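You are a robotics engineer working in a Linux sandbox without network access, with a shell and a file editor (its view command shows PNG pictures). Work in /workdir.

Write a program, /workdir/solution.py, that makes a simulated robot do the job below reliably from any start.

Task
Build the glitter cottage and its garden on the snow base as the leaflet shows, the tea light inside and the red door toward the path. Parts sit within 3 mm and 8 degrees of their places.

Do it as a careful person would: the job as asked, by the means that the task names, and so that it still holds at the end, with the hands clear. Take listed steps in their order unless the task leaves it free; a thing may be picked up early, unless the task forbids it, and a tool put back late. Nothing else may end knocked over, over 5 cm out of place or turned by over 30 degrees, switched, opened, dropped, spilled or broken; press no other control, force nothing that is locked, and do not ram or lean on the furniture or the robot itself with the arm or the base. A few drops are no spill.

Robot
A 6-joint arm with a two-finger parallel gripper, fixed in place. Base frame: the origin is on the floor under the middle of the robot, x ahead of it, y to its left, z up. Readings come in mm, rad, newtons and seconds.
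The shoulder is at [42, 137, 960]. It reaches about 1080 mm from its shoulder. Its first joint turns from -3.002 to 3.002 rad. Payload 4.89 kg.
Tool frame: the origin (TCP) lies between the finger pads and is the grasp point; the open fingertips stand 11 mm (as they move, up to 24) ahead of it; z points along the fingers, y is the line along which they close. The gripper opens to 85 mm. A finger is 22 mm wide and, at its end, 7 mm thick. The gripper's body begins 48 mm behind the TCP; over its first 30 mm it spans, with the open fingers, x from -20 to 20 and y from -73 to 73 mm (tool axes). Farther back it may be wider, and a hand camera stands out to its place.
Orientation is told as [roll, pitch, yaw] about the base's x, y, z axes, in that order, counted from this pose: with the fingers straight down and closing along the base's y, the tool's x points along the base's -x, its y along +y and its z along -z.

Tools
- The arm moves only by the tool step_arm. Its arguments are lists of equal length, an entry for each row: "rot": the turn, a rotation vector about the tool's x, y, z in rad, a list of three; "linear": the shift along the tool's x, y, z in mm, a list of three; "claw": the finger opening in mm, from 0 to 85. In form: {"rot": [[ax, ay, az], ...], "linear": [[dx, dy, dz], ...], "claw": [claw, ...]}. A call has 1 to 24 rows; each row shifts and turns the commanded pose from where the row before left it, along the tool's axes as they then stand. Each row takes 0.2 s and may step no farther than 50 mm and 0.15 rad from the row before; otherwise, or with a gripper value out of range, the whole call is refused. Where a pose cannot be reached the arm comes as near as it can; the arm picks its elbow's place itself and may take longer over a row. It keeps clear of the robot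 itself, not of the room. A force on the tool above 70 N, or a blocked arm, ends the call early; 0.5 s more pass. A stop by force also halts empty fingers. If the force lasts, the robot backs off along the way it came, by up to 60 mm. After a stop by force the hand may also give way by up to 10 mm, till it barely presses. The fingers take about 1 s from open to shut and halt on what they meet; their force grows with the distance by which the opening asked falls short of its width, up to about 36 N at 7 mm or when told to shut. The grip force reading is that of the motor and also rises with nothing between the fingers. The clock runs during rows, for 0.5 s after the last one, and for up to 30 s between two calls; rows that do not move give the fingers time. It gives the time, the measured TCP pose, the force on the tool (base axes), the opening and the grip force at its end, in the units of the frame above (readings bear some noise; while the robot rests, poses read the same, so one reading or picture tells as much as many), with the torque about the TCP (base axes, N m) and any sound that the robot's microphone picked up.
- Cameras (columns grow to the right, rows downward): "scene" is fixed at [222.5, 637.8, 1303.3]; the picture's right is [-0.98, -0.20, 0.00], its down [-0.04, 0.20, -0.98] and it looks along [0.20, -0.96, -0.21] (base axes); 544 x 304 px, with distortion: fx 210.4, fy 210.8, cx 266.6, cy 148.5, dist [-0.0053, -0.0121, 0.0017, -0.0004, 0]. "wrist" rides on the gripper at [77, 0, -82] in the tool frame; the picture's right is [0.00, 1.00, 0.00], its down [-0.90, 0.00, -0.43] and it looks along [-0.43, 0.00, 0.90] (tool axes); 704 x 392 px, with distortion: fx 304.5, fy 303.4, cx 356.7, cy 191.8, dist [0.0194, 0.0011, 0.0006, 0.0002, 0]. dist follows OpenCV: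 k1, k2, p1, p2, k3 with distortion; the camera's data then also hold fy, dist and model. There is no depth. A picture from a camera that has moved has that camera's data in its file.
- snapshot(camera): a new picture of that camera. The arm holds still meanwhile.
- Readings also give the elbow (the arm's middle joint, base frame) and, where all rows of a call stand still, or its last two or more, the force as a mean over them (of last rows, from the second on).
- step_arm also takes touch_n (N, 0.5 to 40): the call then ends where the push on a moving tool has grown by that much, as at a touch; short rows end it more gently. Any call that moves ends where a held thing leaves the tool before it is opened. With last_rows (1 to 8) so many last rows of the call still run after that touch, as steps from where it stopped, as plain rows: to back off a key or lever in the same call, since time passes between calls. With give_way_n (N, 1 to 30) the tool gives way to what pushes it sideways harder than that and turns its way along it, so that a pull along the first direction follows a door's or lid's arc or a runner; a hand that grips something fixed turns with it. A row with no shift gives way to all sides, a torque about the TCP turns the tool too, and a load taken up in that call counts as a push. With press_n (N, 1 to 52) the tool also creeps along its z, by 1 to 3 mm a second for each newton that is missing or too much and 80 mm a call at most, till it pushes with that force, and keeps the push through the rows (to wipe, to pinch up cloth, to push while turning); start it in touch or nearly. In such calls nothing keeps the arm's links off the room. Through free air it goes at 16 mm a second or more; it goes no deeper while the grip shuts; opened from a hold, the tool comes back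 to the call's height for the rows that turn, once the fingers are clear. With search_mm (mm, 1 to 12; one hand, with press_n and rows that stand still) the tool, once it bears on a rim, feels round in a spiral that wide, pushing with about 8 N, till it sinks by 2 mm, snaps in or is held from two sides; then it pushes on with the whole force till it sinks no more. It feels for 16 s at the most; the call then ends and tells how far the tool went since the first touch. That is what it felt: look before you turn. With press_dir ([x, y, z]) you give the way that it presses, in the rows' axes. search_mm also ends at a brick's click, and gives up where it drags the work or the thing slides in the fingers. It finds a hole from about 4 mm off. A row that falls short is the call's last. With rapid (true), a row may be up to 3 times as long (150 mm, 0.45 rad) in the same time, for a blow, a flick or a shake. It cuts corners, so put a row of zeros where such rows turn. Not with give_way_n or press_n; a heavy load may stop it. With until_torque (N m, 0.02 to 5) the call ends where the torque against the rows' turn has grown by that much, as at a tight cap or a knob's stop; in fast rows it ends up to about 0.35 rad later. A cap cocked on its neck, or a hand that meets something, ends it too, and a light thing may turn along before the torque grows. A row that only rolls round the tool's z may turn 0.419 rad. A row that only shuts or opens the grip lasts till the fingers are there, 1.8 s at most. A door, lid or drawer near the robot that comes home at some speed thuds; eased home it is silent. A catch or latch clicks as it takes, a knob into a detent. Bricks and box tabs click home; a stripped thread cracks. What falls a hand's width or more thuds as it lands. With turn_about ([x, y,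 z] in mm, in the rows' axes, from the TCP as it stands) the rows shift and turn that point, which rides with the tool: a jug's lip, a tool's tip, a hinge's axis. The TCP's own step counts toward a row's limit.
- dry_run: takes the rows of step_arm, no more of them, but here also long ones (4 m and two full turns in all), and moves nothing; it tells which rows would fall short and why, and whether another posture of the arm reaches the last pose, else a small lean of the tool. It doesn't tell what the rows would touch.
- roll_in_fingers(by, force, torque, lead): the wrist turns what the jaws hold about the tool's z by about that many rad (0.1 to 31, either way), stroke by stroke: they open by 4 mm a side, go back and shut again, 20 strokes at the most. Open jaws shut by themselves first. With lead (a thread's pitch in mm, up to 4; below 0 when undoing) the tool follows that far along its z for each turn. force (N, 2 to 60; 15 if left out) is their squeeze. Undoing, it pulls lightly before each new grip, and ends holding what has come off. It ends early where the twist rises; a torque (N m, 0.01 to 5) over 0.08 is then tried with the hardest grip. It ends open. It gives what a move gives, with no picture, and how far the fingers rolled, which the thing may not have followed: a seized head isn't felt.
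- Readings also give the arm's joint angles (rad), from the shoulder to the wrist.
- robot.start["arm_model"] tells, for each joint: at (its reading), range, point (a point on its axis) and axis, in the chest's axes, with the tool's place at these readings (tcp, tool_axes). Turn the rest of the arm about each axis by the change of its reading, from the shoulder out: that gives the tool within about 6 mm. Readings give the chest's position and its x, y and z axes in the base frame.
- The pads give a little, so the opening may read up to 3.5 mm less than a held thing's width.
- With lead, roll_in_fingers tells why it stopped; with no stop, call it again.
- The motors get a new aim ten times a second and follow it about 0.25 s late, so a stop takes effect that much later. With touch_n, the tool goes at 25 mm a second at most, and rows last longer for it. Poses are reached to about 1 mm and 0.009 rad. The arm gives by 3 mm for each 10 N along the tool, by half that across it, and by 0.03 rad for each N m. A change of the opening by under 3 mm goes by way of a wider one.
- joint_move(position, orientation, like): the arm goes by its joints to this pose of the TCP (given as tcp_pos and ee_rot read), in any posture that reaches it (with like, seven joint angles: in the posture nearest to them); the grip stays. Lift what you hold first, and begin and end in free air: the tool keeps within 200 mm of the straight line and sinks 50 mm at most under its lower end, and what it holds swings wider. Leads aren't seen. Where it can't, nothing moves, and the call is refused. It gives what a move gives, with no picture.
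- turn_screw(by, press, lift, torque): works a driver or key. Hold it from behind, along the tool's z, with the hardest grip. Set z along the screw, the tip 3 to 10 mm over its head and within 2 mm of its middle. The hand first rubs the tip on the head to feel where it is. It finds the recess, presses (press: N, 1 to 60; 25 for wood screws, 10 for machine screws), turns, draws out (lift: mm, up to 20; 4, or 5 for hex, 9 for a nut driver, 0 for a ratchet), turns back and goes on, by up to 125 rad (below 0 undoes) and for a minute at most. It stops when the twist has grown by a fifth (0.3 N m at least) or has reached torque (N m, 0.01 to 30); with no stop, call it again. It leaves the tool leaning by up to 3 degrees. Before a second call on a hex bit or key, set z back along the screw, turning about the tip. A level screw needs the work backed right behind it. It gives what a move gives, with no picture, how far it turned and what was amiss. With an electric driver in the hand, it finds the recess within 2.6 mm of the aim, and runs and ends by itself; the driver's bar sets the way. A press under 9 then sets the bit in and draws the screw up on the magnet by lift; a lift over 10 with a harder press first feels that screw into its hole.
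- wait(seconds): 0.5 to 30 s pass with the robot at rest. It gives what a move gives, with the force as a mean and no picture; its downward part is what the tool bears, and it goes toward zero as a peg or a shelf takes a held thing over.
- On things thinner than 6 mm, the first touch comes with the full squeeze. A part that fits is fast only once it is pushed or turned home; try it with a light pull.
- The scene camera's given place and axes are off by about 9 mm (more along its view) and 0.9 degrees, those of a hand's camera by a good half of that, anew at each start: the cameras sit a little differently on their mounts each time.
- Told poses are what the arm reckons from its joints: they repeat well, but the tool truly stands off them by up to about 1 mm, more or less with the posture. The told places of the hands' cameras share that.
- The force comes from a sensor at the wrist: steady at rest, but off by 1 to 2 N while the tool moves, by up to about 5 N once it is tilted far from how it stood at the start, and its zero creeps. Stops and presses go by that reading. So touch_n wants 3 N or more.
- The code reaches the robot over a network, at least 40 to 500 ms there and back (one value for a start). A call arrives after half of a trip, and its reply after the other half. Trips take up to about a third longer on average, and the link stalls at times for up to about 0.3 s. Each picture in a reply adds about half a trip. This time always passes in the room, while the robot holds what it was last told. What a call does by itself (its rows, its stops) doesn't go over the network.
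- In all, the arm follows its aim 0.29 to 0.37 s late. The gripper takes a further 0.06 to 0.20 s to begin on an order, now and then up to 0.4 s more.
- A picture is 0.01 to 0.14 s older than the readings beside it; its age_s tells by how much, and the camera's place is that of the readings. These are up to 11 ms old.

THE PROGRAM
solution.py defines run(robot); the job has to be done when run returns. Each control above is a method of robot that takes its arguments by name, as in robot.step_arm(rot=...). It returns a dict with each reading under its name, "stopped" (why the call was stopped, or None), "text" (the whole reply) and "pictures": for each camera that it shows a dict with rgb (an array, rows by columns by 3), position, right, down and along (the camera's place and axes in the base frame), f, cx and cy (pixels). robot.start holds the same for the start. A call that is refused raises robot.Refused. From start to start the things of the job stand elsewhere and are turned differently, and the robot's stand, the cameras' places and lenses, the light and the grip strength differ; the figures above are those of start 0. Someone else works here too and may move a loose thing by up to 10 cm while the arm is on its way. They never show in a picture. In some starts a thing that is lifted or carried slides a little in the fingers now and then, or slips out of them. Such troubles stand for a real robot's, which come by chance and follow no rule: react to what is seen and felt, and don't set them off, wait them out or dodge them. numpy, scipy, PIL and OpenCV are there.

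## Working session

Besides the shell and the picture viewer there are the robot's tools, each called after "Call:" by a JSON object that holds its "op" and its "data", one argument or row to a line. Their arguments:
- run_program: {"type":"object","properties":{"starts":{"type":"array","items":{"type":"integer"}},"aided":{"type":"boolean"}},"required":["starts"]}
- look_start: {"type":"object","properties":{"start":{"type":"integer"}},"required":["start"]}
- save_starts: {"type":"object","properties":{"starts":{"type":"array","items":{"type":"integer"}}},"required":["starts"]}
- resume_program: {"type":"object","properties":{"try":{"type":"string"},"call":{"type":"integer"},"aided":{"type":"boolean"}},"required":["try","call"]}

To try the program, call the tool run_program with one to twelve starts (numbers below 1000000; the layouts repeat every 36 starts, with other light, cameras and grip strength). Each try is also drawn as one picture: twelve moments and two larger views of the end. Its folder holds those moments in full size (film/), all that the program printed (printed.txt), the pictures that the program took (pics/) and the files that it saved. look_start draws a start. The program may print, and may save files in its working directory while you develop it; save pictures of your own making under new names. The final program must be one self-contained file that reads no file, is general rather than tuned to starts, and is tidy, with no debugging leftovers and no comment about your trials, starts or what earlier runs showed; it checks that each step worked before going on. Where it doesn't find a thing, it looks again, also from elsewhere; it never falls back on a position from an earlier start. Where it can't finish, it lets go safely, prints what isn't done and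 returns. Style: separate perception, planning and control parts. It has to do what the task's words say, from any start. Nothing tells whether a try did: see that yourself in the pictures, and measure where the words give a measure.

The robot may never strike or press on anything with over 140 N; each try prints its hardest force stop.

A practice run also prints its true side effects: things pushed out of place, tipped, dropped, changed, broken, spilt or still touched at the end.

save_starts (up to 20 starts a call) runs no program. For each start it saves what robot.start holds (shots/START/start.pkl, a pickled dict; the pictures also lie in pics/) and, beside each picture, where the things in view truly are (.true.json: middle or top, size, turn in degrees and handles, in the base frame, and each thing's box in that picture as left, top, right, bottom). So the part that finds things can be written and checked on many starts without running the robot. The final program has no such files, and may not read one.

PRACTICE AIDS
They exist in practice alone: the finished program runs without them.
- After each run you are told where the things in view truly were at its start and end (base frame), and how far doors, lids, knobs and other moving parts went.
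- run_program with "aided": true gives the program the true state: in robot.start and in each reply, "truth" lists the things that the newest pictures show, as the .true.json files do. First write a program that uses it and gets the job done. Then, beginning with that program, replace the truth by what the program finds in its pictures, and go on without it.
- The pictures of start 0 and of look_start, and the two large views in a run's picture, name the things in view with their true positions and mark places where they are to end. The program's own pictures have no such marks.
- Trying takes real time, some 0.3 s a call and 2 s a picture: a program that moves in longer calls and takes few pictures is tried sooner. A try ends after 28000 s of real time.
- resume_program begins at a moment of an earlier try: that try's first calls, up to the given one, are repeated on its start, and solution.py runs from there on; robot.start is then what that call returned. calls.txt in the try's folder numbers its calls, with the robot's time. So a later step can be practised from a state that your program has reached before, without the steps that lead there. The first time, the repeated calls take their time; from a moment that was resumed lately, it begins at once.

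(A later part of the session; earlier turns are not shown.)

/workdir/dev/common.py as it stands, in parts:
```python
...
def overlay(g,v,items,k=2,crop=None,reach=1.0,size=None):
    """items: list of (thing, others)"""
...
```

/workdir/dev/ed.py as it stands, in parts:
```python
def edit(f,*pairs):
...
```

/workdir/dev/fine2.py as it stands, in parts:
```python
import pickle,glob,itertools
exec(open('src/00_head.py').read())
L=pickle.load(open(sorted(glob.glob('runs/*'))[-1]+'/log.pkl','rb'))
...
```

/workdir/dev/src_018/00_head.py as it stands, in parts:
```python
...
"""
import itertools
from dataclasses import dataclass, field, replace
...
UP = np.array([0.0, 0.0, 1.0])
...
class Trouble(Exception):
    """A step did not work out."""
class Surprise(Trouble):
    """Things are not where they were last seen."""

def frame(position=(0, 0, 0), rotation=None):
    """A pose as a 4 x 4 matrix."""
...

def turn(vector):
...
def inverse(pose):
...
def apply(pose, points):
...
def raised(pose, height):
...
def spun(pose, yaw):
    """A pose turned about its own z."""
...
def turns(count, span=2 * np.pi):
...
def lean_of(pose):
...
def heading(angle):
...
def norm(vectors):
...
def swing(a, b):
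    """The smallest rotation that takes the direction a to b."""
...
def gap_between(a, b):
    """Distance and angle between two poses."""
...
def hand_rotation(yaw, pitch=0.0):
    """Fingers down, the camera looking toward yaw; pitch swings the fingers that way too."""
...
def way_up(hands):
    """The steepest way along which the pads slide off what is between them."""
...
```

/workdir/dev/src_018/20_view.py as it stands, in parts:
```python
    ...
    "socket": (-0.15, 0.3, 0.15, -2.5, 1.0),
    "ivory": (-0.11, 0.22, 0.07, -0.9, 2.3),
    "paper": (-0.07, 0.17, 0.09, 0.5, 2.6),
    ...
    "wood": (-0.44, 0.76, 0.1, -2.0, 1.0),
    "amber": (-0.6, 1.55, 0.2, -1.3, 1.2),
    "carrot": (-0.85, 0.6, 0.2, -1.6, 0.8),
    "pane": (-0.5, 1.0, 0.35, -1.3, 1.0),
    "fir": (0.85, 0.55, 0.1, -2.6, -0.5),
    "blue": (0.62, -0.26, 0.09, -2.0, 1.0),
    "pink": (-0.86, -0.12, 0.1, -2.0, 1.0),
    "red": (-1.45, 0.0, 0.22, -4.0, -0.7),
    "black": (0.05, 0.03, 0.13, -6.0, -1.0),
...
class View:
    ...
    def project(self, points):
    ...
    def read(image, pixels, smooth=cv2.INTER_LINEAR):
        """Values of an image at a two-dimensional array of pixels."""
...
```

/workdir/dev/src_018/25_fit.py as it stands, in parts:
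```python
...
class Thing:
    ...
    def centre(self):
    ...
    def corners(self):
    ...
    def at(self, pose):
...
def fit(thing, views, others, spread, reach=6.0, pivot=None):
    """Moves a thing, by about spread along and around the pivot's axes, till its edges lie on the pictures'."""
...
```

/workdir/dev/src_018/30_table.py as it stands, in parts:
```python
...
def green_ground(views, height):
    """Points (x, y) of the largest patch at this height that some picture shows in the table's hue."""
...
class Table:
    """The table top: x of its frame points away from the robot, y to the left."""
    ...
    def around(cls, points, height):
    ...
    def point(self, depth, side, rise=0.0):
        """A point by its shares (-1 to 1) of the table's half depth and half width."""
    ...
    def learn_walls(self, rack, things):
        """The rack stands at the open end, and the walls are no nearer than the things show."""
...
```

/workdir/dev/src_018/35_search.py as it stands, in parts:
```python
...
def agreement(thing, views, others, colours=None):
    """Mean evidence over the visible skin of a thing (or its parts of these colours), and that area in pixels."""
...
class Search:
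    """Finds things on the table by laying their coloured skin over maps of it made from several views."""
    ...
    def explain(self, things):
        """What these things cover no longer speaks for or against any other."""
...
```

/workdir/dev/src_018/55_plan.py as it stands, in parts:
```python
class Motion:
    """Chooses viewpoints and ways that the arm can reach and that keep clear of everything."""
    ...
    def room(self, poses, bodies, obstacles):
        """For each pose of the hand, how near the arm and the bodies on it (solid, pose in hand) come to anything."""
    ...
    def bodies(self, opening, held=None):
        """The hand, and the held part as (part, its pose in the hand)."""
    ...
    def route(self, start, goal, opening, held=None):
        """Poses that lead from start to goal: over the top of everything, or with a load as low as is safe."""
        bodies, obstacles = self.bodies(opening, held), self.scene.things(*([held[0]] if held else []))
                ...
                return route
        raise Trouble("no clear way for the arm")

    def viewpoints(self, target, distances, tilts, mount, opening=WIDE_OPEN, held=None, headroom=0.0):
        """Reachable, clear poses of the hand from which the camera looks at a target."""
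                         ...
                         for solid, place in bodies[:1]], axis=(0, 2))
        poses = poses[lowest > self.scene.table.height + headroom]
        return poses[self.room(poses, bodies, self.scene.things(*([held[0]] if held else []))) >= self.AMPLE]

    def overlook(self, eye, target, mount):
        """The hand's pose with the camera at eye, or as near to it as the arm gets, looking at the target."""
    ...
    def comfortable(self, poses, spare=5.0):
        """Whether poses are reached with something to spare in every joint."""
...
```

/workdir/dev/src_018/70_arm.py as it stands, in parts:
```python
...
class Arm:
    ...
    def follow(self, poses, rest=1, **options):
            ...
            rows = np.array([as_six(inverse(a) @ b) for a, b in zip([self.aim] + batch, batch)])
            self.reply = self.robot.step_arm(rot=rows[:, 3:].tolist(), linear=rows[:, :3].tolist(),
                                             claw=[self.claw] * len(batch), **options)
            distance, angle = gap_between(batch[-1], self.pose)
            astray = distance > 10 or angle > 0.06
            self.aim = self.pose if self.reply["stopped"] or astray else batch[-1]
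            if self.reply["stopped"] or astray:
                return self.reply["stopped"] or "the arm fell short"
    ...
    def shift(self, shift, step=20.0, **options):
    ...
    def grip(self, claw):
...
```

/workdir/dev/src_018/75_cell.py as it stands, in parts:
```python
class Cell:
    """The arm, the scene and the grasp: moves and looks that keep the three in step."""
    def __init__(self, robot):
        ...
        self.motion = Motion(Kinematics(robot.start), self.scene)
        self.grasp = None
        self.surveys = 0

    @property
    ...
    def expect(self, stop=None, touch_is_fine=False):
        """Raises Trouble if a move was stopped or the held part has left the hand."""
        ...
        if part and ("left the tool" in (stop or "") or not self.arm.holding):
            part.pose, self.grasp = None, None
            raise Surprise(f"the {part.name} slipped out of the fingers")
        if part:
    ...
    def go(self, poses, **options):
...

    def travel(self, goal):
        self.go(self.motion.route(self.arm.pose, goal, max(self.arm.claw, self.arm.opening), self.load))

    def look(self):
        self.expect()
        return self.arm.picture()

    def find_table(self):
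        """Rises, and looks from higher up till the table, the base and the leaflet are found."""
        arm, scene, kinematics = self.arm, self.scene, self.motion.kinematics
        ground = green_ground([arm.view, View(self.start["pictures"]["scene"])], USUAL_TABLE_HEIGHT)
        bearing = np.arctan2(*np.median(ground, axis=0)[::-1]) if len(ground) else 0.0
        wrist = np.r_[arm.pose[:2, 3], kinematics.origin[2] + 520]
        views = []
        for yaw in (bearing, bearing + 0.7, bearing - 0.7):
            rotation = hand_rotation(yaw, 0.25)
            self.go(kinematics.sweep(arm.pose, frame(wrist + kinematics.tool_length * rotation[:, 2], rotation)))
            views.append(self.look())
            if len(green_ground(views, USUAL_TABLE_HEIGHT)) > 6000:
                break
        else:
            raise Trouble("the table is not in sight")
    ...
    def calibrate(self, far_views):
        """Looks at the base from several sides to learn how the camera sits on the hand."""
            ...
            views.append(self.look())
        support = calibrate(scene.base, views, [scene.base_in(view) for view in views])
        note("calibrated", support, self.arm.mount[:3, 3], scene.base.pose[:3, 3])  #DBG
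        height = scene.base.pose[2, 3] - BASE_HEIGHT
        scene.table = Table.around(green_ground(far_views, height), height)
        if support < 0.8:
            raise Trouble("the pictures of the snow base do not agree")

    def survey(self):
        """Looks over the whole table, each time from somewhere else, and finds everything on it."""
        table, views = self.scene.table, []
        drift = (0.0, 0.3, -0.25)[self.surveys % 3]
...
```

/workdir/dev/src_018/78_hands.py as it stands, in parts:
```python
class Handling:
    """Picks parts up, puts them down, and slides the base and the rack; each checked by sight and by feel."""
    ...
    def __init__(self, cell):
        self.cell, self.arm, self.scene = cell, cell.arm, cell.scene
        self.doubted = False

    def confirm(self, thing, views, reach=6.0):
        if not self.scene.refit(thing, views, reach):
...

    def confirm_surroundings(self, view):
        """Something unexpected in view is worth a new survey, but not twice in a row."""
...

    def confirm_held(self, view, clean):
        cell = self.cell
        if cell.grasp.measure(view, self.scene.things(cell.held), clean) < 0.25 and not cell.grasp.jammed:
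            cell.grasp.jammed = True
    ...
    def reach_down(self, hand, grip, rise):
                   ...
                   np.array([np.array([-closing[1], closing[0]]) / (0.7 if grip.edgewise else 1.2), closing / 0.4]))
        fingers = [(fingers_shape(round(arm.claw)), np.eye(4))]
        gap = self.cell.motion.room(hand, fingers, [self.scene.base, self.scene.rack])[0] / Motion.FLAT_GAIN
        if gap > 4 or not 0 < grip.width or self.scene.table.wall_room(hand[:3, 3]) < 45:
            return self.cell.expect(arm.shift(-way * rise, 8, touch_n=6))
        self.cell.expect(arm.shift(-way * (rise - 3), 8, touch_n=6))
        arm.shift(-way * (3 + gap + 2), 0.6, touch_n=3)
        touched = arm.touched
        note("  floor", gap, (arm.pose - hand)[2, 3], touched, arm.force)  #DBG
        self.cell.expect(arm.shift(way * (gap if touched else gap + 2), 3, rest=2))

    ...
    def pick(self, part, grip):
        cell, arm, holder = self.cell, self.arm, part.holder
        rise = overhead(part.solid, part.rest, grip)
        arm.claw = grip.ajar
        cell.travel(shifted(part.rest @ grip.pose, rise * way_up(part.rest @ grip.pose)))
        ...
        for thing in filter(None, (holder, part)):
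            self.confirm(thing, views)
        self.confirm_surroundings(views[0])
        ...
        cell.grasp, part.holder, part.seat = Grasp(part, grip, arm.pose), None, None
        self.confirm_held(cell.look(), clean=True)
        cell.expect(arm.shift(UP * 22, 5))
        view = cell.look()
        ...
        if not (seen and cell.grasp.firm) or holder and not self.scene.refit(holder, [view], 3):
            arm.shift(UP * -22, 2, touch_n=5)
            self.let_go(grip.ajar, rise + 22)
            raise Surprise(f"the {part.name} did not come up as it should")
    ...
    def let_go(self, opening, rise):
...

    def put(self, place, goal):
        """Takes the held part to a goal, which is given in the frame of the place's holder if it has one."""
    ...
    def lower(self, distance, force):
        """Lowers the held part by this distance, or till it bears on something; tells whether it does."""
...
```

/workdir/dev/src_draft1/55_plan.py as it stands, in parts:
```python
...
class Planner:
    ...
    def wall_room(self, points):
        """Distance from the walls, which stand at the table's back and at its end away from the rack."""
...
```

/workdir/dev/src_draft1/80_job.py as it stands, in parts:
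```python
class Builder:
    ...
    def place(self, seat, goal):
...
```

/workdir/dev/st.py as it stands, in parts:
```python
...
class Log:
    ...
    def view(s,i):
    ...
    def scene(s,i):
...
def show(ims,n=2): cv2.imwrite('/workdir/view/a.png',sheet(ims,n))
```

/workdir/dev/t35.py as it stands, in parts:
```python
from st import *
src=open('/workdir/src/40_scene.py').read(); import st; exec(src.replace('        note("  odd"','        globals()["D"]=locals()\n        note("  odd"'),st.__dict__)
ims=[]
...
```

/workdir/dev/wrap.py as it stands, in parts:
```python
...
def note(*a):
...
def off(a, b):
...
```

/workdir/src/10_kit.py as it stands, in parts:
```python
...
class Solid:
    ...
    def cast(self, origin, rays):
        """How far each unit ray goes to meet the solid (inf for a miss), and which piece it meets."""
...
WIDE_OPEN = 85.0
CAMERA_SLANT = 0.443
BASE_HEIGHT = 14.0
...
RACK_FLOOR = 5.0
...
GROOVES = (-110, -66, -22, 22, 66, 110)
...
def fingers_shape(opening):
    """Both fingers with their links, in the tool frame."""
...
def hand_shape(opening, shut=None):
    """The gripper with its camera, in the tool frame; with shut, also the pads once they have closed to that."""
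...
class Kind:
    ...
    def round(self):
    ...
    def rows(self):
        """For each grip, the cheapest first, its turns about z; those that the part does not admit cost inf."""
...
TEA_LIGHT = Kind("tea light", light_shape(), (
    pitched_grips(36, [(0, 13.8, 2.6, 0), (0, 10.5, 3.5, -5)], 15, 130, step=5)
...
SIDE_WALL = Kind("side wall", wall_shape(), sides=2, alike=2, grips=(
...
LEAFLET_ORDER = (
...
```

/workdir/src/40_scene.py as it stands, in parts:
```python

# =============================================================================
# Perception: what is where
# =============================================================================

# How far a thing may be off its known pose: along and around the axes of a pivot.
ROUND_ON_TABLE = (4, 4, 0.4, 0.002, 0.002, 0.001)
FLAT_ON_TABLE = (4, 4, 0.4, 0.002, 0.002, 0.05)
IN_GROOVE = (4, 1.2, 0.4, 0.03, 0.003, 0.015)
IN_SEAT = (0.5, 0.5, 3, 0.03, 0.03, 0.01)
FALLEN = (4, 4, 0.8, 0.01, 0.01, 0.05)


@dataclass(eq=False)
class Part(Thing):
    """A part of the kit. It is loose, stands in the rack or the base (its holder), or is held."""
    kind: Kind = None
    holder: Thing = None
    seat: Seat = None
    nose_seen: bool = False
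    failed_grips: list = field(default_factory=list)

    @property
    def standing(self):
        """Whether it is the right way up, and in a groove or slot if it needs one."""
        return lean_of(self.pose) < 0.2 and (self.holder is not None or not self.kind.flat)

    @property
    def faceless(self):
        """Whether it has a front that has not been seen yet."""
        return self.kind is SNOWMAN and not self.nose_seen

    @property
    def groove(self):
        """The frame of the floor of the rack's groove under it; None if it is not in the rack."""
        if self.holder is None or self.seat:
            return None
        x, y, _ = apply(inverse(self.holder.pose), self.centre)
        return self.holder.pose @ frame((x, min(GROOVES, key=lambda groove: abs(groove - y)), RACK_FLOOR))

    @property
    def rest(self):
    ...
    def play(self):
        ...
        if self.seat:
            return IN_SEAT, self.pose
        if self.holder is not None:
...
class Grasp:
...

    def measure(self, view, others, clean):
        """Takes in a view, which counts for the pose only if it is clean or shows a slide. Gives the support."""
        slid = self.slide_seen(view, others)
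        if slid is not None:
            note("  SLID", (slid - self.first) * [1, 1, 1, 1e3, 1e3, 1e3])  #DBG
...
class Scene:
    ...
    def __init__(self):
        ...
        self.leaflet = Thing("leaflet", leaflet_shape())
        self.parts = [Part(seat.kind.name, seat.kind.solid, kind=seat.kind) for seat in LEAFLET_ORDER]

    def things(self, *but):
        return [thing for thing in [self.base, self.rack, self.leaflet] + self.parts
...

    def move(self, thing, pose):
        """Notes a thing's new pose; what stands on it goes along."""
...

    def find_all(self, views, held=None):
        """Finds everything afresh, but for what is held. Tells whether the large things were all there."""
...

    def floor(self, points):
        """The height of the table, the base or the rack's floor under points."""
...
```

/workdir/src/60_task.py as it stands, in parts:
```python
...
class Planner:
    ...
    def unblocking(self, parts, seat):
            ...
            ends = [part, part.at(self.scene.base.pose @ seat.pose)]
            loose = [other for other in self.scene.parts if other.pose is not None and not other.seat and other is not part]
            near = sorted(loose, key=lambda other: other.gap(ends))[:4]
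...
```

```bash
cd /workdir/dev && cat > t36.py <<'E'
from st import *
import st; st.ECHO=True
L=Log('017_start16'); S=[i for i in sorted(L.S) if L.S[i]['by'][-1]=='survey']; ims=[]
for first,kind in ((270,WINDOW_GABLE),(456,SIDE_WALL)):
    I=[i for i in S if i>=first][:4]; V=[L.view(i) for i in I]; nxt=[i for i in sorted(L.S) if i>I[-1]][0]; sc=L.scene(nxt)
    p=[p for p in sc.parts if p.kind is kind and p.pose is None][0]
    t=time.time(); h=sc.hunt(p,V); seeds=list(itertools.islice(h.seeds(),3)); print(I,np.array(seeds),time.time()-t)
    pose,r=h.best(seeds[0]); print(r,time.time()-t); p.pose=pose
    ims+=[overlay(globals(),v,[(p,sc.things())],k=2,crop=p.centre) for v in V]
show(ims,4)
E
timeout 300 python t36.py
```

```text
[270, 272, 274, 276] [[804.27 142.1  753.61]
 [859.92 194.48 761.61]
 [764.   181.82 753.61]] 0.3797886371612549
   hunted [802.51 176.2  793.49] 49.02 0.38 217.64 0.02
   hunted [800.26 196.9  762.88] 84.87 0.92 225.46 0.04
   hunted [797.03 190.79 759.63] 92.58 0.15 240.77 0.04
   hunted [801.15 195.42 763.94] 96.79 0.43 232.59 -0.12
   hunted [801.33 195.44 763.25] 97.83 0.43 232.29 -0.05
   hunted [800.25 196.91 762.89] 84.81 0.92 225.19 0.08
1.0005376664948762 2.6028027534484863Traceback (most recent call last):
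  File "/workdir/dev/t36.py", line 6, in <module>
    p=[p for p in sc.parts if p.kind is kind and p.pose is None][0]
      ~~~~~~~~~~~~~~~~~~~~~~~~~~~~~~~~~~~~~~~~~~~~~~~~~~~~~~~~~~^^^
IndexError: list index out of range
```

```bash
cd /workdir/dev && cat > t36.py <<'E'
from st import *
import st; st.ECHO=True
L=Log('017_start16'); S=[i for i in sorted(L.S) if L.S[i]['by'][-1]=='survey']; ims=[]
for first,kind in ((270,WINDOW_GABLE),(456,SIDE_WALL)):
    I=[i for i in S if i>=first][:4]; V=[L.view(i) for i in I]; nxt=[i for i in sorted(L.S) if i>I[-1]][0]; sc=L.scene(nxt)
    print([(p.name,p.pose is not None and p.centre.round(),bool(p.seat)) for p in sc.parts if p.kind.flat])
    p=sorted([p for p in sc.parts if p.kind is kind],key=lambda p:(p.pose is not None, not p.seat))[0]; p.pose=None
    t=time.time(); h=sc.hunt(p,V); seeds=list(itertools.islice(h.seeds(),3)); print(I,np.array(seeds),time.time()-t)
    pose,r=h.best(seeds[0]); print(r,time.time()-t); p.pose=pose
    ims+=[overlay(globals(),v,[(p,sc.things())],k=2,crop=p.centre) for v in V[:2]]
    for v,m in zip(V[:2],h.maps):
        im=cv2.resize(np.clip(128+180*m.max(0),0,255).astype('u1'),None,fx=2,fy=2); c=(v.project(p.centre)*2).astype(int); im=cv2.copyMakeBorder(im,176,176,176,176,0)
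        ims.append(cv2.cvtColor(im[c[1]:c[1]+352,c[0]:c[0]+352],cv2.COLOR_GRAY2BGR))
show(ims,4)
E
timeout 300 python t36.py
```

```text
[('window gable', False, False), ('door gable', array([955., 243., 804.]), False), ('side wall', array([917., 252., 783.]), False), ('side wall', array([875., 263., 783.]), False), ('fence', array([829., 275., 772.]), False), ('fence', array([787., 283., 772.]), False)]
[270, 272, 274, 276] [[804.27 142.1  753.61]
 [859.92 194.48 761.61]
 [764.   181.82 753.61]] 0.39865589141845703
   hunted [802.51 176.2  793.49] 49.02 0.38 217.64 0.02
   hunted [800.26 196.9  762.88] 84.87 0.92 225.46 0.04
   hunted [797.03 190.79 759.63] 92.58 0.15 240.77 0.04
   hunted [801.15 195.42 763.94] 96.79 0.43 232.59 -0.12
   hunted [801.33 195.44 763.25] 97.83 0.43 232.29 -0.05
   hunted [800.25 196.91 762.89] 84.81 0.92 225.19 0.08
1.0005376664948762 2.96842098236084
[('window gable', False, False), ('door gable', array([956., 246., 803.]), False), ('side wall', array([916., 253., 783.]), False), ('side wall', array([950.,  29., 793.]), True), ('fence', array([831., 274., 772.]), False), ('fence', array([786., 283., 771.]), False)]
[456, 458, 460, 462] [[924.95  42.91 769.61]
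 [976.81  63.27 769.61]
 [889.25  -1.33 873.61]] 0.3880443572998047
   hunted [944.29  52.18 783.89] 130.75 0.63 293.80 0.37
   hunted [944.22  52.19 783.8 ] 49.22 0.79 290.80 0.37
   hunted [944.59  52.28 783.9 ] 130.60 0.62 294.49 0.30
   hunted [944.6   52.28 783.9 ] 130.60 0.62 295.10 0.36
   hunted [944.22  52.19 783.8 ] 49.20 0.79 290.82 0.28
1.159447363095953 3.112981081008911
```

View /workdir/view/a.png

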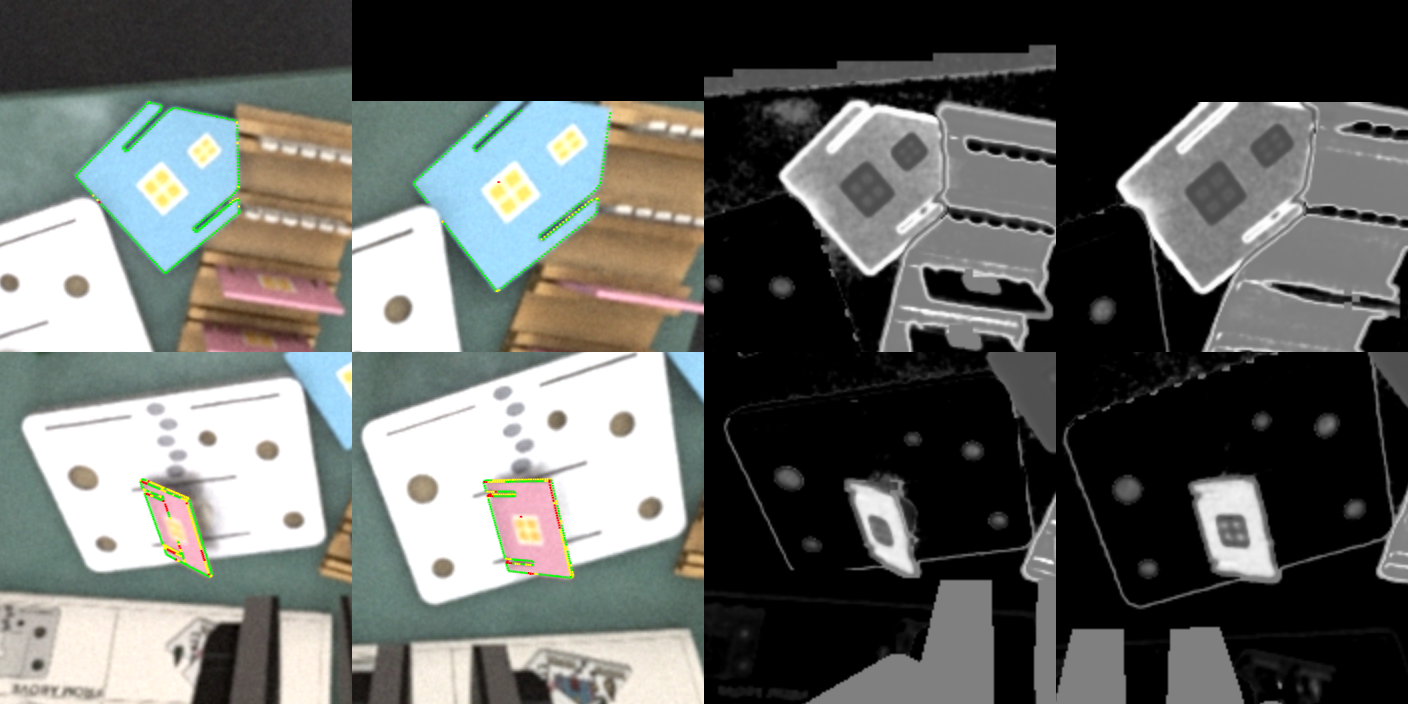

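```bash
cd /workdir/dev && cat > t37.py <<'E'
from st import *
L=Log('017_start16'); S=[i for i in sorted(L.S) if L.S[i]['by'][-1]=='survey']
for first,kind in ((270,WINDOW_GABLE),(456,SIDE_WALL)):
    I=[i for i in S if i>=first][:4]; V=[L.view(i) for i in I]; nxt=[i for i in sorted(L.S) if i>I[-1]][0]; sc=L.scene(nxt)
    p=sorted([p for p in sc.parts if p.kind is kind],key=lambda p:(p.pose is not None, not p.seat))[0]; p.pose=None
    h=sc.hunt(p,V); p.pose,r=h.best(next(h.seeds())); pts,n,c=p.solid.skin; up=(n@p.pose[2,:3])>.5
    for v in V[:3]:
        px=v.project(apply(p.pose,pts)); t=v.read(v.tones,px[None])[0]; l=v.read(v.light,px[None])[0]
        print([(k,np.median(t[up&(c==k)],0),np.median(l[up&(c==k)],0)) for k in sorted(set(c))],'clip level',np.log(v.gain[1]).round(2))
for run in ('018_start0','018_start3','018_start6','018_start8','018_start12','018_start24','018_start35'):
    L=Log(run); print(run,np.log([L.S[i]['gain'][1] for i in sorted(L.S)[3:14]]))
E
timeout 300 python t37.py
```

```text
[(np.str_('blue'), array([ 0.64, -0.32,  1.42], dtype=float32), array([0.17, 0.3 , 0.37], dtype=float32)), (np.str_('pane'), array([-0.29,  0.65,  1.77], dtype=float32), array([0.62, 0.43, 0.2 ], dtype=float32))] clip level 2.63
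[(np.str_('blue'), array([ 0.66, -0.31,  1.46], dtype=float32), array([0.14, 0.24, 0.3 ], dtype=float32)), (np.str_('pane'), array([-0.28,  0.68,  1.81], dtype=float32), array([0.51, 0.34, 0.17], dtype=float32))] clip level 2.88
[(np.str_('blue'), array([ 0.62, -0.27,  1.42], dtype=float32), array([0.19, 0.33, 0.4 ], dtype=float32)), (np.str_('pane'), array([-0.27,  0.69,  1.84], dtype=float32), array([0.73, 0.5 , 0.25], dtype=float32))] clip level 2.54
[(np.str_('pane'), array([-0.4 ,  0.49,  1.53], dtype=float32), array([0.48, 0.3 , 0.16], dtype=float32)), (np.str_('pink'), array([-0.67, -0.2 ,  1.03], dtype=float32), array([0.38, 0.18, 0.2 ], dtype=float32))] clip level 2.76
[(np.str_('pane'), array([-0.35,  0.74,  1.55], dtype=float32), array([0.44, 0.28, 0.13], dtype=float32)), (np.str_('pink'), array([-0.67, -0.22,  1.  ], dtype=float32), array([0.35, 0.16, 0.18], dtype=float32))] clip level 2.84
[(np.str_('pane'), array([-0.35,  0.74,  1.51], dtype=float32), array([0.52, 0.33, 0.14], dtype=float32)), (np.str_('pink'), array([-0.66, -0.2 ,  0.96], dtype=float32), array([0.41, 0.19, 0.21], dtype=float32))] clip level 2.63
018_start0 [2.07 2.02 2.36 2.59 2.38 1.92 2.04 2.1  2.28 2.92 2.04]
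018_start3 [2.5  2.32 2.76 2.09 2.41 2.39 2.41 2.24 2.75 2.04 2.47]
018_start6 [2.54 2.29 2.6  2.09 2.27 2.39 2.22 2.35 2.54 2.39 2.58]
018_start8 [1.98 1.94 1.99 2.22 2.21 2.15 1.98 2.18 2.1  1.95 1.88]
018_start12 [2.42 2.27 2.19 2.32 2.08 2.02 2.13 2.07 2.19 2.33 2.51]
018_start24 [2.41 2.28 2.56 2.71 2.37 2.49 2.39 2.39 2.54 2.21 2.5 ]
018_start35 [2.11 2.11 2.4  2.1  2.42 2.2  2.34 2.07 2.3  2.33 2.47]
```

```bash
cd /workdir/dev && python - <<'E'
from ed import *
edit('20_view.py','"blue": (0.62, -0.26, 0.09, -2.0, 1.0)','"blue": (0.62, -0.26, 0.09, -2.0, 1.8)','"pink": (-0.86, -0.12, 0.1, -2.0, 1.0)','"pink": (-0.81, -0.14, 0.11, -2.0, 1.6)',
'"pane": (-0.5, 1.0, 0.35, -1.3, 1.0)','"pane": (-0.47, 0.95, 0.35, -1.3, 2.1)','"red": (-1.45, 0.0, 0.22, -4.0, -0.7)','"red": (-1.45, 0.0, 0.22, -4.0, -0.2)','"amber": (-0.6, 1.55, 0.2, -1.3, 1.2)','"amber": (-0.6, 1.55, 0.2, -1.3, 1.5)','"ivory": (-0.11, 0.22, 0.07, -0.9, 2.3)','"ivory": (-0.11, 0.22, 0.07, -0.9, 2.5)')
edit('40_scene.py','''    @property
    def faceless(self):''','''    @property
    def home(self):
        """Whether it sits all the way down in its seat."""
        offset = apply(inverse(self.holder.pose @ self.seat.pose), self.centre) - self.solid.centre
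        return norm(offset[:2]) < 2.8 and offset[2] < (4.2 if self.kind.round else 2.8)

    @property
    def faceless(self):''')
E
cat > t38.py <<'E'
from st import *
for run in sys.argv[1:]:
  L=Log(run); S=[i for i in sorted(L.S) if L.S[i]['by'][-1]=='survey']
  for nm,I in (('full',S[-4:]),('none',S[:4])):
    V=[L.view(i) for i in I]; sc=L.scene(S[-1] if nm=='full' else [i for i in sorted(L.S) if i>I[-1]][0])
    print(run,nm,sc.find_base(Search(V,sc.table)),end=' ')
    for p,seat in zip(sc.parts,LEAFLET_ORDER):
        if nm=='none': q=Part(p.name,p.solid,sc.base.pose@seat.pose,p.kind,sc.base,seat)
        else: q=p
        r=fit(q,V,sc.things(),IN_SEAT,2.5); m,a=agreement(q,V,sc.things())
        print(f"{p.name[:2]} {r.support:.2f}/{r.amount:.0f} {m:.2f}",end=' | ')
    print()
E
timeout 500 python t38.py 018_start{0,3,16,35}
```

```text
018_start0 full True te 0.00/0 0.00 | wi 0.27/2 -0.15 | do 0.73/18 0.41 | si 0.53/37 0.20 | si 0.55/41 0.29 | ro 0.87/485 0.72 | gr 0.86/71 0.31 | gr 0.88/69 0.27 | cr 0.85/67 0.53 | la 0.89/67 0.25 | sn 0.67/141 0.35 | fe 0.53/161 0.39 | fe 0.58/122 0.47 | 
018_start0 none True te 0.70/86 0.09 | wi 0.10/262 -0.33 | do 0.06/279 -0.22 | si 0.08/242 -0.25 | si 0.07/258 -0.24 | ro 0.10/518 0.26 | gr 0.23/94 -0.34 | gr 0.25/81 -0.29 | cr 0.18/64 -0.05 | la 0.20/62 -0.25 | sn 0.23/143 -0.07 | fe 0.41/148 -0.05 | fe 0.40/135 -0.05 | 
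018_start3 full True te 0.00/0 0.00 | wi 0.00/0 -0.15 | do 0.00/1 0.34 | si 0.44/12 0.25 | si 0.51/14 0.23 | ro 0.87/462 0.63 | gr 0.88/71 0.25 | gr 0.91/60 0.22 | cr 0.85/58 0.53 | la 0.84/53 0.30 | sn 0.70/139 0.28 | fe 0.55/136 0.29 | fe 0.52/131 0.26 | 
018_start3 none True te 0.70/85 0.08 | wi 0.10/267 -0.26 | do 0.05/280 -0.22 | si 0.06/210 -0.23 | si 0.07/251 -0.23 | ro 0.10/534 0.34 | gr 0.21/100 -0.33 | gr 0.23/81 -0.27 | cr 0.17/77 -0.03 | la 0.23/61 -0.25 | sn 0.23/140 -0.07 | fe 0.40/145 -0.01 | fe 0.37/151 -0.02 | 
018_start16 full True te 0.00/0 0.00 | wi 0.00/3 -0.23 | do 0.40/11 0.33 | si 0.65/27 0.33 | si 0.65/27 0.38 | ro 0.84/452 0.71 | gr 0.81/71 0.22 | gr 0.82/56 0.23 | cr 0.83/60 0.53 | la 0.82/59 0.23 | sn 0.68/149 0.30 | fe 0.56/119 0.35 | fe 0.55/131 0.42 | 
018_start16 none True te 0.20/99 0.10 | wi 0.13/276 -0.35 | do 0.07/286 -0.22 | si 0.05/270 -0.28 | si 0.05/188 -0.26 | ro 0.11/542 0.22 | gr 0.23/94 -0.34 | gr 0.26/72 -0.28 | cr 0.17/80 -0.07 | la 0.22/81 -0.25 | sn 0.20/135 -0.04 | fe 0.18/138 -0.06 | fe 0.18/200 -0.06 | 
018_start35 full True te 0.00/0 0.00 | wi 0.47/8 0.01 | do 0.74/12 0.41 | si 0.65/27 0.31 | si 0.71/34 0.38 | ro 0.85/536 0.71 | gr 0.87/78 0.33 | gr 0.88/74 0.34 | cr 0.81/87 0.55 | la 0.90/97 0.37 | sn 0.69/156 0.37 | fe 0.58/179 0.44 | fe 0.61/141 0.46 | 
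018_start35 none True te 0.71/83 0.06 | wi 0.16/242 -0.37 | do 0.05/281 -0.22 | si 0.08/208 -0.26 | si 0.07/239 -0.26 | ro 0.09/507 0.23 | gr 0.24/95 -0.34 | gr 0.27/80 -0.30 | cr 0.18/88 -0.04 | la 0.19/86 -0.24 | sn 0.24/141 -0.09 | fe 0.41/144 -0.04 | fe 0.50/166 -0.03 | 
```

```bash
cd /workdir/dev && python - <<'E'
from ed import *
edit('00_head.py','''def frame(position''','''class Impasse(Trouble):
    """There is no plan for things as they were last seen."""


def frame(position''')
edit('40_scene.py','FALLEN = (4, 4, 0.8, 0.01, 0.01, 0.05)','ON_GABLES = (2, 2, 2, 0.03, 0.03, 0.04)\nFALLEN = (4, 4, 0.1, 0.003, 0.003, 0.05)',
'            return IN_SEAT, self.pose','            return IN_SEAT if self.seat.depth else ON_GABLES, self.pose',
'''    @property
    def home(self):
        """Whether it sits all the way down in its seat."""
        offset''','''    def forget(self):
        self.pose, self.holder, self.seat, self.nose_seen = None, None, None, False

    @property
    def home(self):
        """Whether it sits all the way down in a seat."""
        if not self.seat:
            return False
        offset''',
'''    def measure(self, view, others, clean):
        """Takes in a view, which counts for the pose only if it is clean or shows a slide. Gives the support."""
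        slid = self.slide_seen(view, others)
''','''    def measure(self, view, others, clean, lifted=True):
        """Takes in a view, which counts for the pose only if it is clean or shows a slide. Gives the support."""
        slid = self.slide_seen(view, others) if lifted else None
''','''        self.parts = [Part(seat.kind.name, seat.kind.solid, kind=seat.kind) for seat in LEAFLET_ORDER]
''','''        self.parts = [Part(seat.kind.name, seat.kind.solid, kind=seat.kind) for seat in LEAFLET_ORDER]
        self.doubted = set()    # the kinds of part that were missed at their places
''')
between('40_scene.py','    def find_all(self','    def floor(self','''    def shows(self, part, views):
        """Whether the views show a part where it was, or show too little of that place to tell."""
        result = fit(part, views, self.things(), part.play[0], 2.5, part.play[1])
        match = agreement(part, views, self.things())[0]
        note("  shows", part.name, result.support, result.amount, match)  #DBG
        return result.amount < 40 or result.support > 0.4 and match > 0.12 and norm(part.at(result.pose).centre - part.centre) < 6

    def find_all(self, views, held=None):
        """Finds the large things and the standing parts afresh. Tells whether the large things were all there."""
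        for part in self.parts:
            if part is not held and part.pose is not None and not part.seat and (part.standing or part.kind in self.doubted):
                part.forget()
        if not self.find_base(Search(views, self.table)):
            return False
        for part in self.parts[::-1]:
            if part is not held and part.pose is not None and not self.shows(part, views):
                part.forget()
        search = Search(views, self.table)
        search.explain(self.things(self.rack, self.leaflet, held))
        for thing, find in ((self.leaflet, self.find_leaflet), (self.rack, self.find_rack)):
            if not find(search):
                return False
            search.explain([thing] + self.riders(thing))
        for kind in (ROOF, TEA_LIGHT, SNOWMAN, CREAM_TREE, GREEN_TREE, LANTERN):
            for part in self.parts:
                if part.kind is kind and part.pose is None:
                    self.find_loose(part, search)
                    search.explain([part] if part.pose is not None else [])
        self.table.learn_walls(self.rack, [thing for thing in self.things(self.leaflet, held) if lean_of(thing.pose) < 0.2])
        return True

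    def free_seats(self, kind):
        return [seat for seat in LEAFLET_ORDER if seat.kind is kind and all(part.seat is not seat for part in self.parts)]

    def find_fallen(self, part, seed, views):
        """Looks for a part, any way up, in close views of a point. Tells whether it is there."""
        seats = [self.base.pose @ seat.pose for seat in self.free_seats(part.kind)]
        pose, rating = self.hunt(part, views).best(seed, [pose for pose in seats if norm((pose[:3, 3] - seed)[:2]) < 50])
        note("  fallen", part.name, part.at(pose).centre, np.degrees(lean_of(pose)), rating)  #DBG
        if rating > 0.6:
            part.pose = pose
            self.find_support(part)
        return rating > 0.6

    def find_support(self, part):
        """Works out whether a part has come to rest in a seat, in a groove or on the level, and poses it so."""
        kind, centre = part.kind, part.centre
        for seat, yaw in itertools.product(self.free_seats(kind), turns(kind.alike)):
            seated = part.at(spun(self.base.pose @ seat.pose, yaw))
            if norm((seated.centre - centre)[:2]) < 5 and gap_between(seated.pose, part.pose)[1] < 0.15 and not part.faceless:
                part.holder, part.seat = self.base, seat
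                return
        rotation, local = part.pose[:3, :3], apply(inverse(self.rack.pose), part.corners)
        foot = local[local[:, 2].argmin()]
        if (kind.flat and abs(rotation[:, 1] @ self.rack.pose[:3, 1]) > 0.99 and foot[2] < RACK_FLOOR + 4
                and abs(foot[0]) < 75 and min(abs(foot[1] - groove) for groove in GROOVES) < 4):
            part.holder = self.rack
            return
        axis = rotation[:, 1 if kind.flat else 2]
        if abs(axis[2]) > np.cos(0.05 if kind.flat else 0.12):
            rotation = swing(axis * np.sign(axis[2]), UP) @ rotation
        elif kind.round:
            rotation = rotation @ turn(UP * np.arctan2(-rotation[2, 1], -rotation[2, 0]))
        part.pose = frame(centre - rotation @ kind.solid.centre, rotation)
        probes = apply(part.pose, kind.solid.probes)
        clearance = (probes[:, 2] - self.floor(probes)).min()
        if abs(clearance) < 3:
            part.pose = raised(part.pose, -clearance)

''')
between('75_cell.py','    def survey(self):',None,'''    def look_around(self, target, count, distances, tilts, headroom):
        """Yields so many views of a point, each from as new a side as the arm reaches."""
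        poses = self.motion.viewpoints(target, distances, tilts, self.arm.mount, headroom=headroom)
        if not len(poses):
            poses = self.motion.viewpoints(target, (260, 320, 380), (0.3, 0.6, 0.9), self.arm.mount, headroom=headroom)
        cameras = poses.reshape(-1, 4, 4) @ self.arm.mount
        merits = np.array([-norm(camera[:3, 3] - target) / 400 - 0.2 * abs(camera[2, 0])
                           - 0.4 * (cast(self.scene.things(), camera[:3, 3], camera[None, :3, 2])[0][0]
                                    < norm(camera[:3, 3] - target) - 25) for camera in cameras])
        novelty = np.ones(len(poses))
        for _ in range(min(count, len(poses))):
            best = np.argmax(novelty + merits)
            novelty = np.minimum(novelty, norm(cameras[:, :3, 2] - cameras[best, :3, 2]) / 1.5)
            self.travel(poses[best])
            yield self.look()

    def survey(self):
        """Looks over the whole table, each time from somewhere else, and finds everything on it."""
        scene, table, views = self.scene, self.scene.table, []
        drift = (0.0, 0.3, -0.25)[self.surveys % 3]
        self.surveys += 1
        for eye, target in (((-1.1, 0.55, 420), (-0.1, 0.5)), ((-0.6, 0.05, 440), (0.05, 0.0)),
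                            ((-1.0, -0.35, 400), (-0.1, -0.5)), ((-0.4, -0.45, 380), (0.25, -0.6))):
            depth = max(eye[0] + drift, -0.7 if self.grasp else -2)
            eye = table.point(depth, eye[1] * (1 - abs(drift)), eye[2] + 100 * abs(drift))
            self.travel(self.motion.overlook(eye, table.point(*target), self.arm.mount))
            views.append(self.look())
            if self.grasp:
                views[-1].load = [apply(self.grasp.pose, piece.corners) for piece in self.held.solid.pieces]
            else:
                self.arm.claw = WIDE_OPEN
        if not scene.find_all(views, self.held):
            raise Trouble("the base, the rack or the leaflet is not in sight")
        for part in scene.parts if not self.grasp else ():
            if part.pose is None or part.kind in scene.doubted and not part.holder:
                self.find_fallen(part, views)
        scene.doubted.clear()

    def find_fallen(self, part, far_views):
        """Looks closely at the likeliest places for a part that does not stand as it should."""
        seeds = [] if part.pose is None else [part.centre]
        part.forget()
        for seed in itertools.islice(itertools.chain(seeds, self.scene.hunt(part, far_views).seeds()), 3):
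            note("  seed", part.name, seed)  #DBG
            views = list(self.look_around(seed, 3, (190, 240), (0.15, 0.45, 0.75), 110))
            if views and self.scene.find_fallen(part, seed, views):
                return

    def find_nose(self, snowman):
        """Looks at the snowman from one side after another till its nose shows."""
        views = []
        for view in self.look_around(snowman.centre, 4, (150, 200), (0.6, 0.85), 80):
            views.append(view)
            self.confirm(snowman, views)
            snowman.nose_seen = self.scene.find_nose(snowman, views) > 0.8
            if snowman.nose_seen:
                return

    def inspect(self):
        """Looks at the build from three sides. Tells whether every part that shows is in its seat."""
        scene = self.scene
        views = list(self.look_around(scene.base.pose[:3, 3] + UP * 30, 3, (260, 310), (0.6, 0.9), 150))
        self.confirm(scene.base, views)
        for part in scene.parts[::-1]:
            if not scene.shows(part, views):
                part.forget()
        return all(part.home for part in scene.parts)

    def stand_clear(self):
        table = self.scene.table
        self.travel(self.motion.overlook(table.point(-1.0, 0, 420), table.point(0, 0), self.arm.mount))
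''')
between('75_cell.py','    def travel(self, goal):','    def look(self):','''    def travel(self, goal):
        """Goes to a pose by a clear way; a hand that is hemmed in first backs out upward, by feel."""
        arm, motion = self.arm, self.motion
        opening = max(arm.claw, arm.opening)
        route = motion.route(arm.pose, goal, opening, self.load)
        if not route and arm.pose[2, 3] < self.scene.table.height + 200:
            arm.aim = arm.pose
            self.expect(arm.shift(way_up(arm.pose) * 50, 5, touch_n=8))
            route = motion.route(arm.pose, goal, opening, self.load)
        if not route:
            raise Trouble("no clear way for the arm")
        self.go(route)

    def confirm(self, thing, views, reach=6.0):
        if not self.scene.refit(thing, views, reach):
            if isinstance(thing, Part):
                self.scene.doubted.add(thing.kind)
                thing.seat = thing.holder = None
            raise Surprise(f"the {thing.name} is not where it was")

''')
edit('75_cell.py','''            part.pose, self.grasp = None, None
''','''            self.grasp = None
            part.forget()
''','''        support = calibrate(scene.base, views, [scene.base_in(view) for view in views])
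''','''        told_mount = self.arm.mount.copy()
        support = calibrate(scene.base, views, [scene.base_in(view) for view in views])
''','''        height = scene.base.pose[2, 3] - BASE_HEIGHT
        scene.table = Table.around(green_ground(far_views, height), height)
        if support < 0.8:
            raise Trouble("the pictures of the snow base do not agree")
''','''        if support < 0.8:
            self.arm.mount[:] = told_mount
            raise Trouble("the pictures of the snow base do not agree")
        height = scene.base.pose[2, 3] - BASE_HEIGHT
        scene.table = Table.around(green_ground(far_views, height), height)
''')
edit('55_plan.py','''as low as is safe."""''','''as low as is safe; or None."""''','''        raise Trouble("no clear way for the arm")
''','''        return None
''','''        poses = poses[lowest > self.scene.table.height + headroom]
''','''        poses = poses[lowest > self.scene.table.height + headroom]
''')
between('55_plan.py','    def viewpoints(','    def overlook(','''    def viewpoints(self, target, distances, tilts, mount, headroom):
        """Reachable, clear poses of the empty hand from which the camera looks at a target."""
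        poses, hand, table = [], hand_shape(WIDE_OPEN), self.scene.table
        for distance, tilt, azimuth, roll in itertools.product(distances, tilts, turns(12) + table.yaw, turns(8)):
            sight = heading(azimuth) * np.sin(tilt) - UP * np.cos(tilt)
            rotation = turn(sight * roll) @ hand_rotation(azimuth, tilt - CAMERA_SLANT)
            pose = frame(target - sight * distance - rotation @ mount[:3, 3], rotation)
            if rotation[2, 2] < -0.62 and apply(pose, hand.corners)[:, 2].min() > table.height + headroom:
                poses.append(pose)
        poses = np.reshape(poses, (-1, 4, 4))
        poses = poses[self.comfortable(poses, 15)]
        return poses[self.room(poses, self.bodies(WIDE_OPEN), self.scene.things()) >= self.AMPLE]

''')
between('78_hands.py','    def confirm(self, thing','    def confirm_surroundings','')
edit('78_hands.py','self.confirm(','cell.confirm(','self.doubted','self.wary',
'''    def confirm_held(self, view, clean):
        cell = self.cell
        if cell.grasp.measure(view, self.scene.things(cell.held), clean) < 0.25''','''    def confirm_held(self, view, clean):
        cell = self.cell
        if cell.grasp.measure(view, self.scene.things(cell.held), clean) < 0.25''',
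'''        fingers = [(fingers_shape(round(arm.claw)), np.eye(4))]
        gap = self.cell.motion.room(hand, fingers, [self.scene.base, self.scene.rack])[0] / Motion.FLAT_GAIN
        if gap > 4 or not 0 < grip.width or self.scene.table.wall_room(hand[:3, 3]) < 45:
            return self.cell.expect(arm.shift(-way * rise, 8, touch_n=6))
        self.cell.expect(arm.shift(-way * (rise - 3), 8, touch_n=6))
        arm.shift(-way * (3 + gap + 2), 0.6, touch_n=3)
''','''        tips = [apply(hand, fingers_shape(round(opening)).corners) for opening in (arm.claw, grip.width)]
        gap, shut_gap = ((corners[:, 2] - self.scene.floor(corners)).min() / way[2] for corners in tips)
        if not -1 < shut_gap < 3.5:
            return self.cell.expect(arm.shift(-way * rise, 8, touch_n=6))
        self.cell.expect(arm.shift(-way * (rise - 3), 8, touch_n=6))
        arm.shift(-way * (3 + gap + 3), 0.6, touch_n=3)
''','(gap if touched else gap + 2)','(gap if touched else gap + 3)',
'''        cell, arm, holder = self.cell, self.arm, part.holder
        rise''','''        cell, arm, holder = self.cell, self.arm, part.holder
        lift = max(22, part.seat.depth + 8 if part.seat else 0)
        rise''',
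'''        self.confirm_held(cell.look(), clean=True)
        cell.expect(arm.shift(UP * 22, 5))''','''        cell.grasp.measure(cell.look(), self.scene.things(part), clean=True, lifted=False)
        cell.expect(arm.shift(UP * lift, 5))''','''            arm.shift(UP * -22, 2, touch_n=5)
            self.let_go(grip.ajar, rise + 22)''','''            arm.shift(UP * -lift, 2, touch_n=5)
            self.let_go(grip.ajar, rise + lift)
            part.forget()''')
edit('70_arm.py','''            self.reply = self.robot.step_arm(rot=rows[:, 3:].tolist(), linear=rows[:, :3].tolist(),
                                             claw=[self.claw] * len(batch), **options)
''','''            try:
                self.reply = self.robot.step_arm(rot=rows[:, 3:].tolist(), linear=rows[:, :3].tolist(),
                                                 claw=[self.claw] * len(batch), **options)
            except self.robot.Refused as refusal:
                return f"a move was refused: {refusal}"
''')
edit('60_task.py','if other.pose is not None and not other.seat and other is not part]','if other.pose is not None and not other.home and other is not part]')
open('/workdir/src/80_job.py','w').write('''

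# =============================================================================
# The job
# =============================================================================

class Job:
    """Fills the seats in the leaflet's order; after any trouble it looks at everything again and plans anew."""

    PATIENCE = 30   # what may be spent on one seat: a move costs 1, a trouble 2, and an impasse 6

    def __init__(self, robot):
        self.cell = Cell(robot)
        self.scene = self.cell.scene
        self.planner = Planner(self.cell.motion)
        self.handling = Handling(self.cell)
        self.homes = {}
        self.calibrated = self.surveyed = self.inspected = False

    @property
    def open_seats(self):
        return [seat for seat in LEAFLET_ORDER if not self.scene.is_filled(seat)]

    def home(self, thing):
        return self.homes.get(thing, thing.pose)

    def transfer(self, transfer):
        note("  plan", transfer.part.name, transfer.cost, np.degrees(np.arccos(min(1, -transfer.grip.pose[2, 2]))), transfer.grip.width,  #DBG
             "seat" if transfer.place.seat else transfer.goal[:3, 3])  #DBG
        self.handling.transfer(transfer)

    def clear_away(self, part, away_from):
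        transfer = self.planner.errand(part).aside([away_from])
        if not transfer:
            raise Impasse(f"the {part.name} is in the way of the {away_from.name}")
        self.transfer(transfer)

    def slide(self, slide):
        """Slides the base or the rack, or else first takes away one of the parts in its way."""
        self.homes.setdefault(slide.thing, slide.thing.pose)
        if slide.blockers:
            return self.clear_away(slide.blockers[0], slide.thing.at(slide.goal))
        note("  plan slide", slide.thing.name, off(slide.thing.pose, slide.goal))  #DBG
        self.handling.slide(slide)

    def rack_return(self):
        """The slide that puts the rack back, if it was moved and is no longer needed nearer."""
        rack, home = self.scene.rack, self.home(self.scene.rack)
        distance, angle = gap_between(rack.pose, home)
        orderly = all(part.pose is not None and part.standing for part in self.scene.parts if part.kind.flat)
        if (distance > 8 or angle > 0.06) and orderly and self.planner.plates_in_reach(home, 8):
            return self.planner.slide_to(rack, home)
        return None

    def put_down(self, seat=None):
        """Takes the held part to the seat if it is gripped well enough for that, else to any safe place."""
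        part, grasp = self.cell.held, self.cell.grasp
        errand = self.planner.errand(part)
        ready = seat and part.kind is seat.kind and grasp.grip.precise and grasp.firm and not (grasp.jammed or part.faceless)
        transfer = ready and errand.held(grasp.actual, seat) or errand.held(grasp.actual)
        if not transfer:
            raise Impasse(f"there is no place to put the {part.name} down")
        self.transfer(transfer)

    def fill(self, seat):
        """Makes one move toward filling a seat. What has fallen, or lies on the base, comes first."""
        scene, planner = self.scene, self.planner
        loose = [part for part in scene.parts if part.pose is not None and not part.home]
        strays = [part for part in loose if scene.on_base(part)]
        parts = [part for part in loose if part.kind is seat.kind]
        if strays and strays[0] not in parts:
            return self.clear_away(strays[0], scene.base)
        parts = strays[:1] or [part for part in parts if not part.standing] or parts
        if not parts:
            raise Impasse(f"the {seat.kind.name} is not in sight")
        slide = self.rack_return() if scene.riders(scene.base) or strays else planner.base_slide(self.home(scene.base))
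        if slide:
            return self.slide(slide)
        for part in parts:
            if part.faceless and part.standing:
                self.cell.find_nose(part)
        transfer = planner.direct(parts, seat)
        slide = not transfer and seat.kind.flat and parts[0].standing and planner.rack_slide(self.home(scene.rack))
        if slide:
            return self.slide(slide)
        transfer = transfer or planner.staged(parts, seat) or planner.unblocking(parts, seat)
        if transfer:
            return self.transfer(transfer)
        slide = not strays and planner.base_slide(self.home(scene.base))
        if not slide:
            raise Impasse(f"the arm finds no way to bring the {seat.kind.name} to its place")
        self.slide(slide)

    def advance(self):
        """Does the next thing that there is to do."""
        seat = next(iter(self.open_seats), None)
        if not self.calibrated:
            self.cell.calibrate(self.cell.find_table())
            self.calibrated = True
        elif not self.surveyed:
            self.cell.survey()
            self.surveyed = True
        elif self.cell.grasp:
            self.put_down(seat)
        elif seat:
            self.fill(seat)
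        elif slide := self.rack_return():
            self.slide(slide)
        else:
            self.inspected = self.surveyed = self.cell.inspect()

    def build(self):
        """Works till the build has passed its inspection, or patience with one seat runs out. Gives the last trouble."""
        spent, reason = np.zeros(len(LEAFLET_ORDER) + 1), "too many moves"
        while not self.inspected:
            left = len(self.open_seats)
            if spent[left] >= self.PATIENCE:
                return reason
            if not spent[left]: note("==", self.open_seats[0].kind.name if left else "end", self.cell.arm.reply["clock"])  #DBG
            try:
                spent[left] += 1 if self.surveyed else 0.1
                self.advance()
            except (Trouble, ValueError) as trouble:
                note("TROUBLE", trouble, _tb.format_exc() if isinstance(trouble, ValueError) else "")  #DBG
                spent[left] += 5 if isinstance(trouble, Impasse) else 1
                self.surveyed &= bool(self.cell.grasp) and not isinstance(trouble, Surprise)
                reason = str(trouble)
        return None

    def finish(self):
        """Sets down what is still held, and takes the hand away."""
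        for step in (self.put_down, self.handling.set_down, self.cell.stand_clear):
            if self.calibrated and (self.cell.grasp or step == self.cell.stand_clear):
                with contextlib.suppress(Trouble):
                    step()

    def run(self):
        reason = self.build()
        self.finish()
        if reason:
            print(f"Stopped: {reason}.")
        for seat in self.open_seats:
            print(f"Not done: the {seat.kind.name} is not in its place.")
        rack = self.scene.rack
        if rack in self.homes and rack.pose is not None and gap_between(rack.pose, self.homes[rack])[0] > 30:
            print("Not done: the rack is not back where it stood.")


def run(robot):
    Job(robot).run()
''')
edit('00_head.py','import itertools','import contextlib\nimport itertools')
edit('78_hands.py','''    def put(self, place, goal):''','''    def set_down(self):
        """Lowers the held part right where it is till it bears on something, and lets go."""
        self.lower(self.arm.pose[2, 3] - self.scene.table.height, 4)
        self.let_go(self.cell.grasp.grip.ajar, 80)

    def put(self, place, goal):''')
edit('40_scene.py','''    def move(self, thing, pose):''','''    def on_base(self, part):
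        return (abs(apply(inverse(self.base.pose) @ part.pose, part.solid.probes)[:, :2]) < self.base.solid.high[:2] - 4).all(1).any()

    def move(self, thing, pose):''')
edit('80_job.py','a move costs 1, a trouble 2, and an impasse 6','a move costs 1, a trouble 1 more, and an impasse 5 more')
E
grep -n "rack.pose = \|self.rack.pose" ../src/40_scene.py | head -20
```

```text
248:                rack.pose = result.pose
256:        rack.pose = best[1]
265:            place = self.rack.pose @ frame((0, groove, RACK_FLOOR))
345:        rotation, local = part.pose[:3, :3], apply(inverse(self.rack.pose), part.corners)
347:        if (kind.flat and abs(rotation[:, 1] @ self.rack.pose[:3, 1]) > 0.99 and foot[2] < RACK_FLOOR + 4
```

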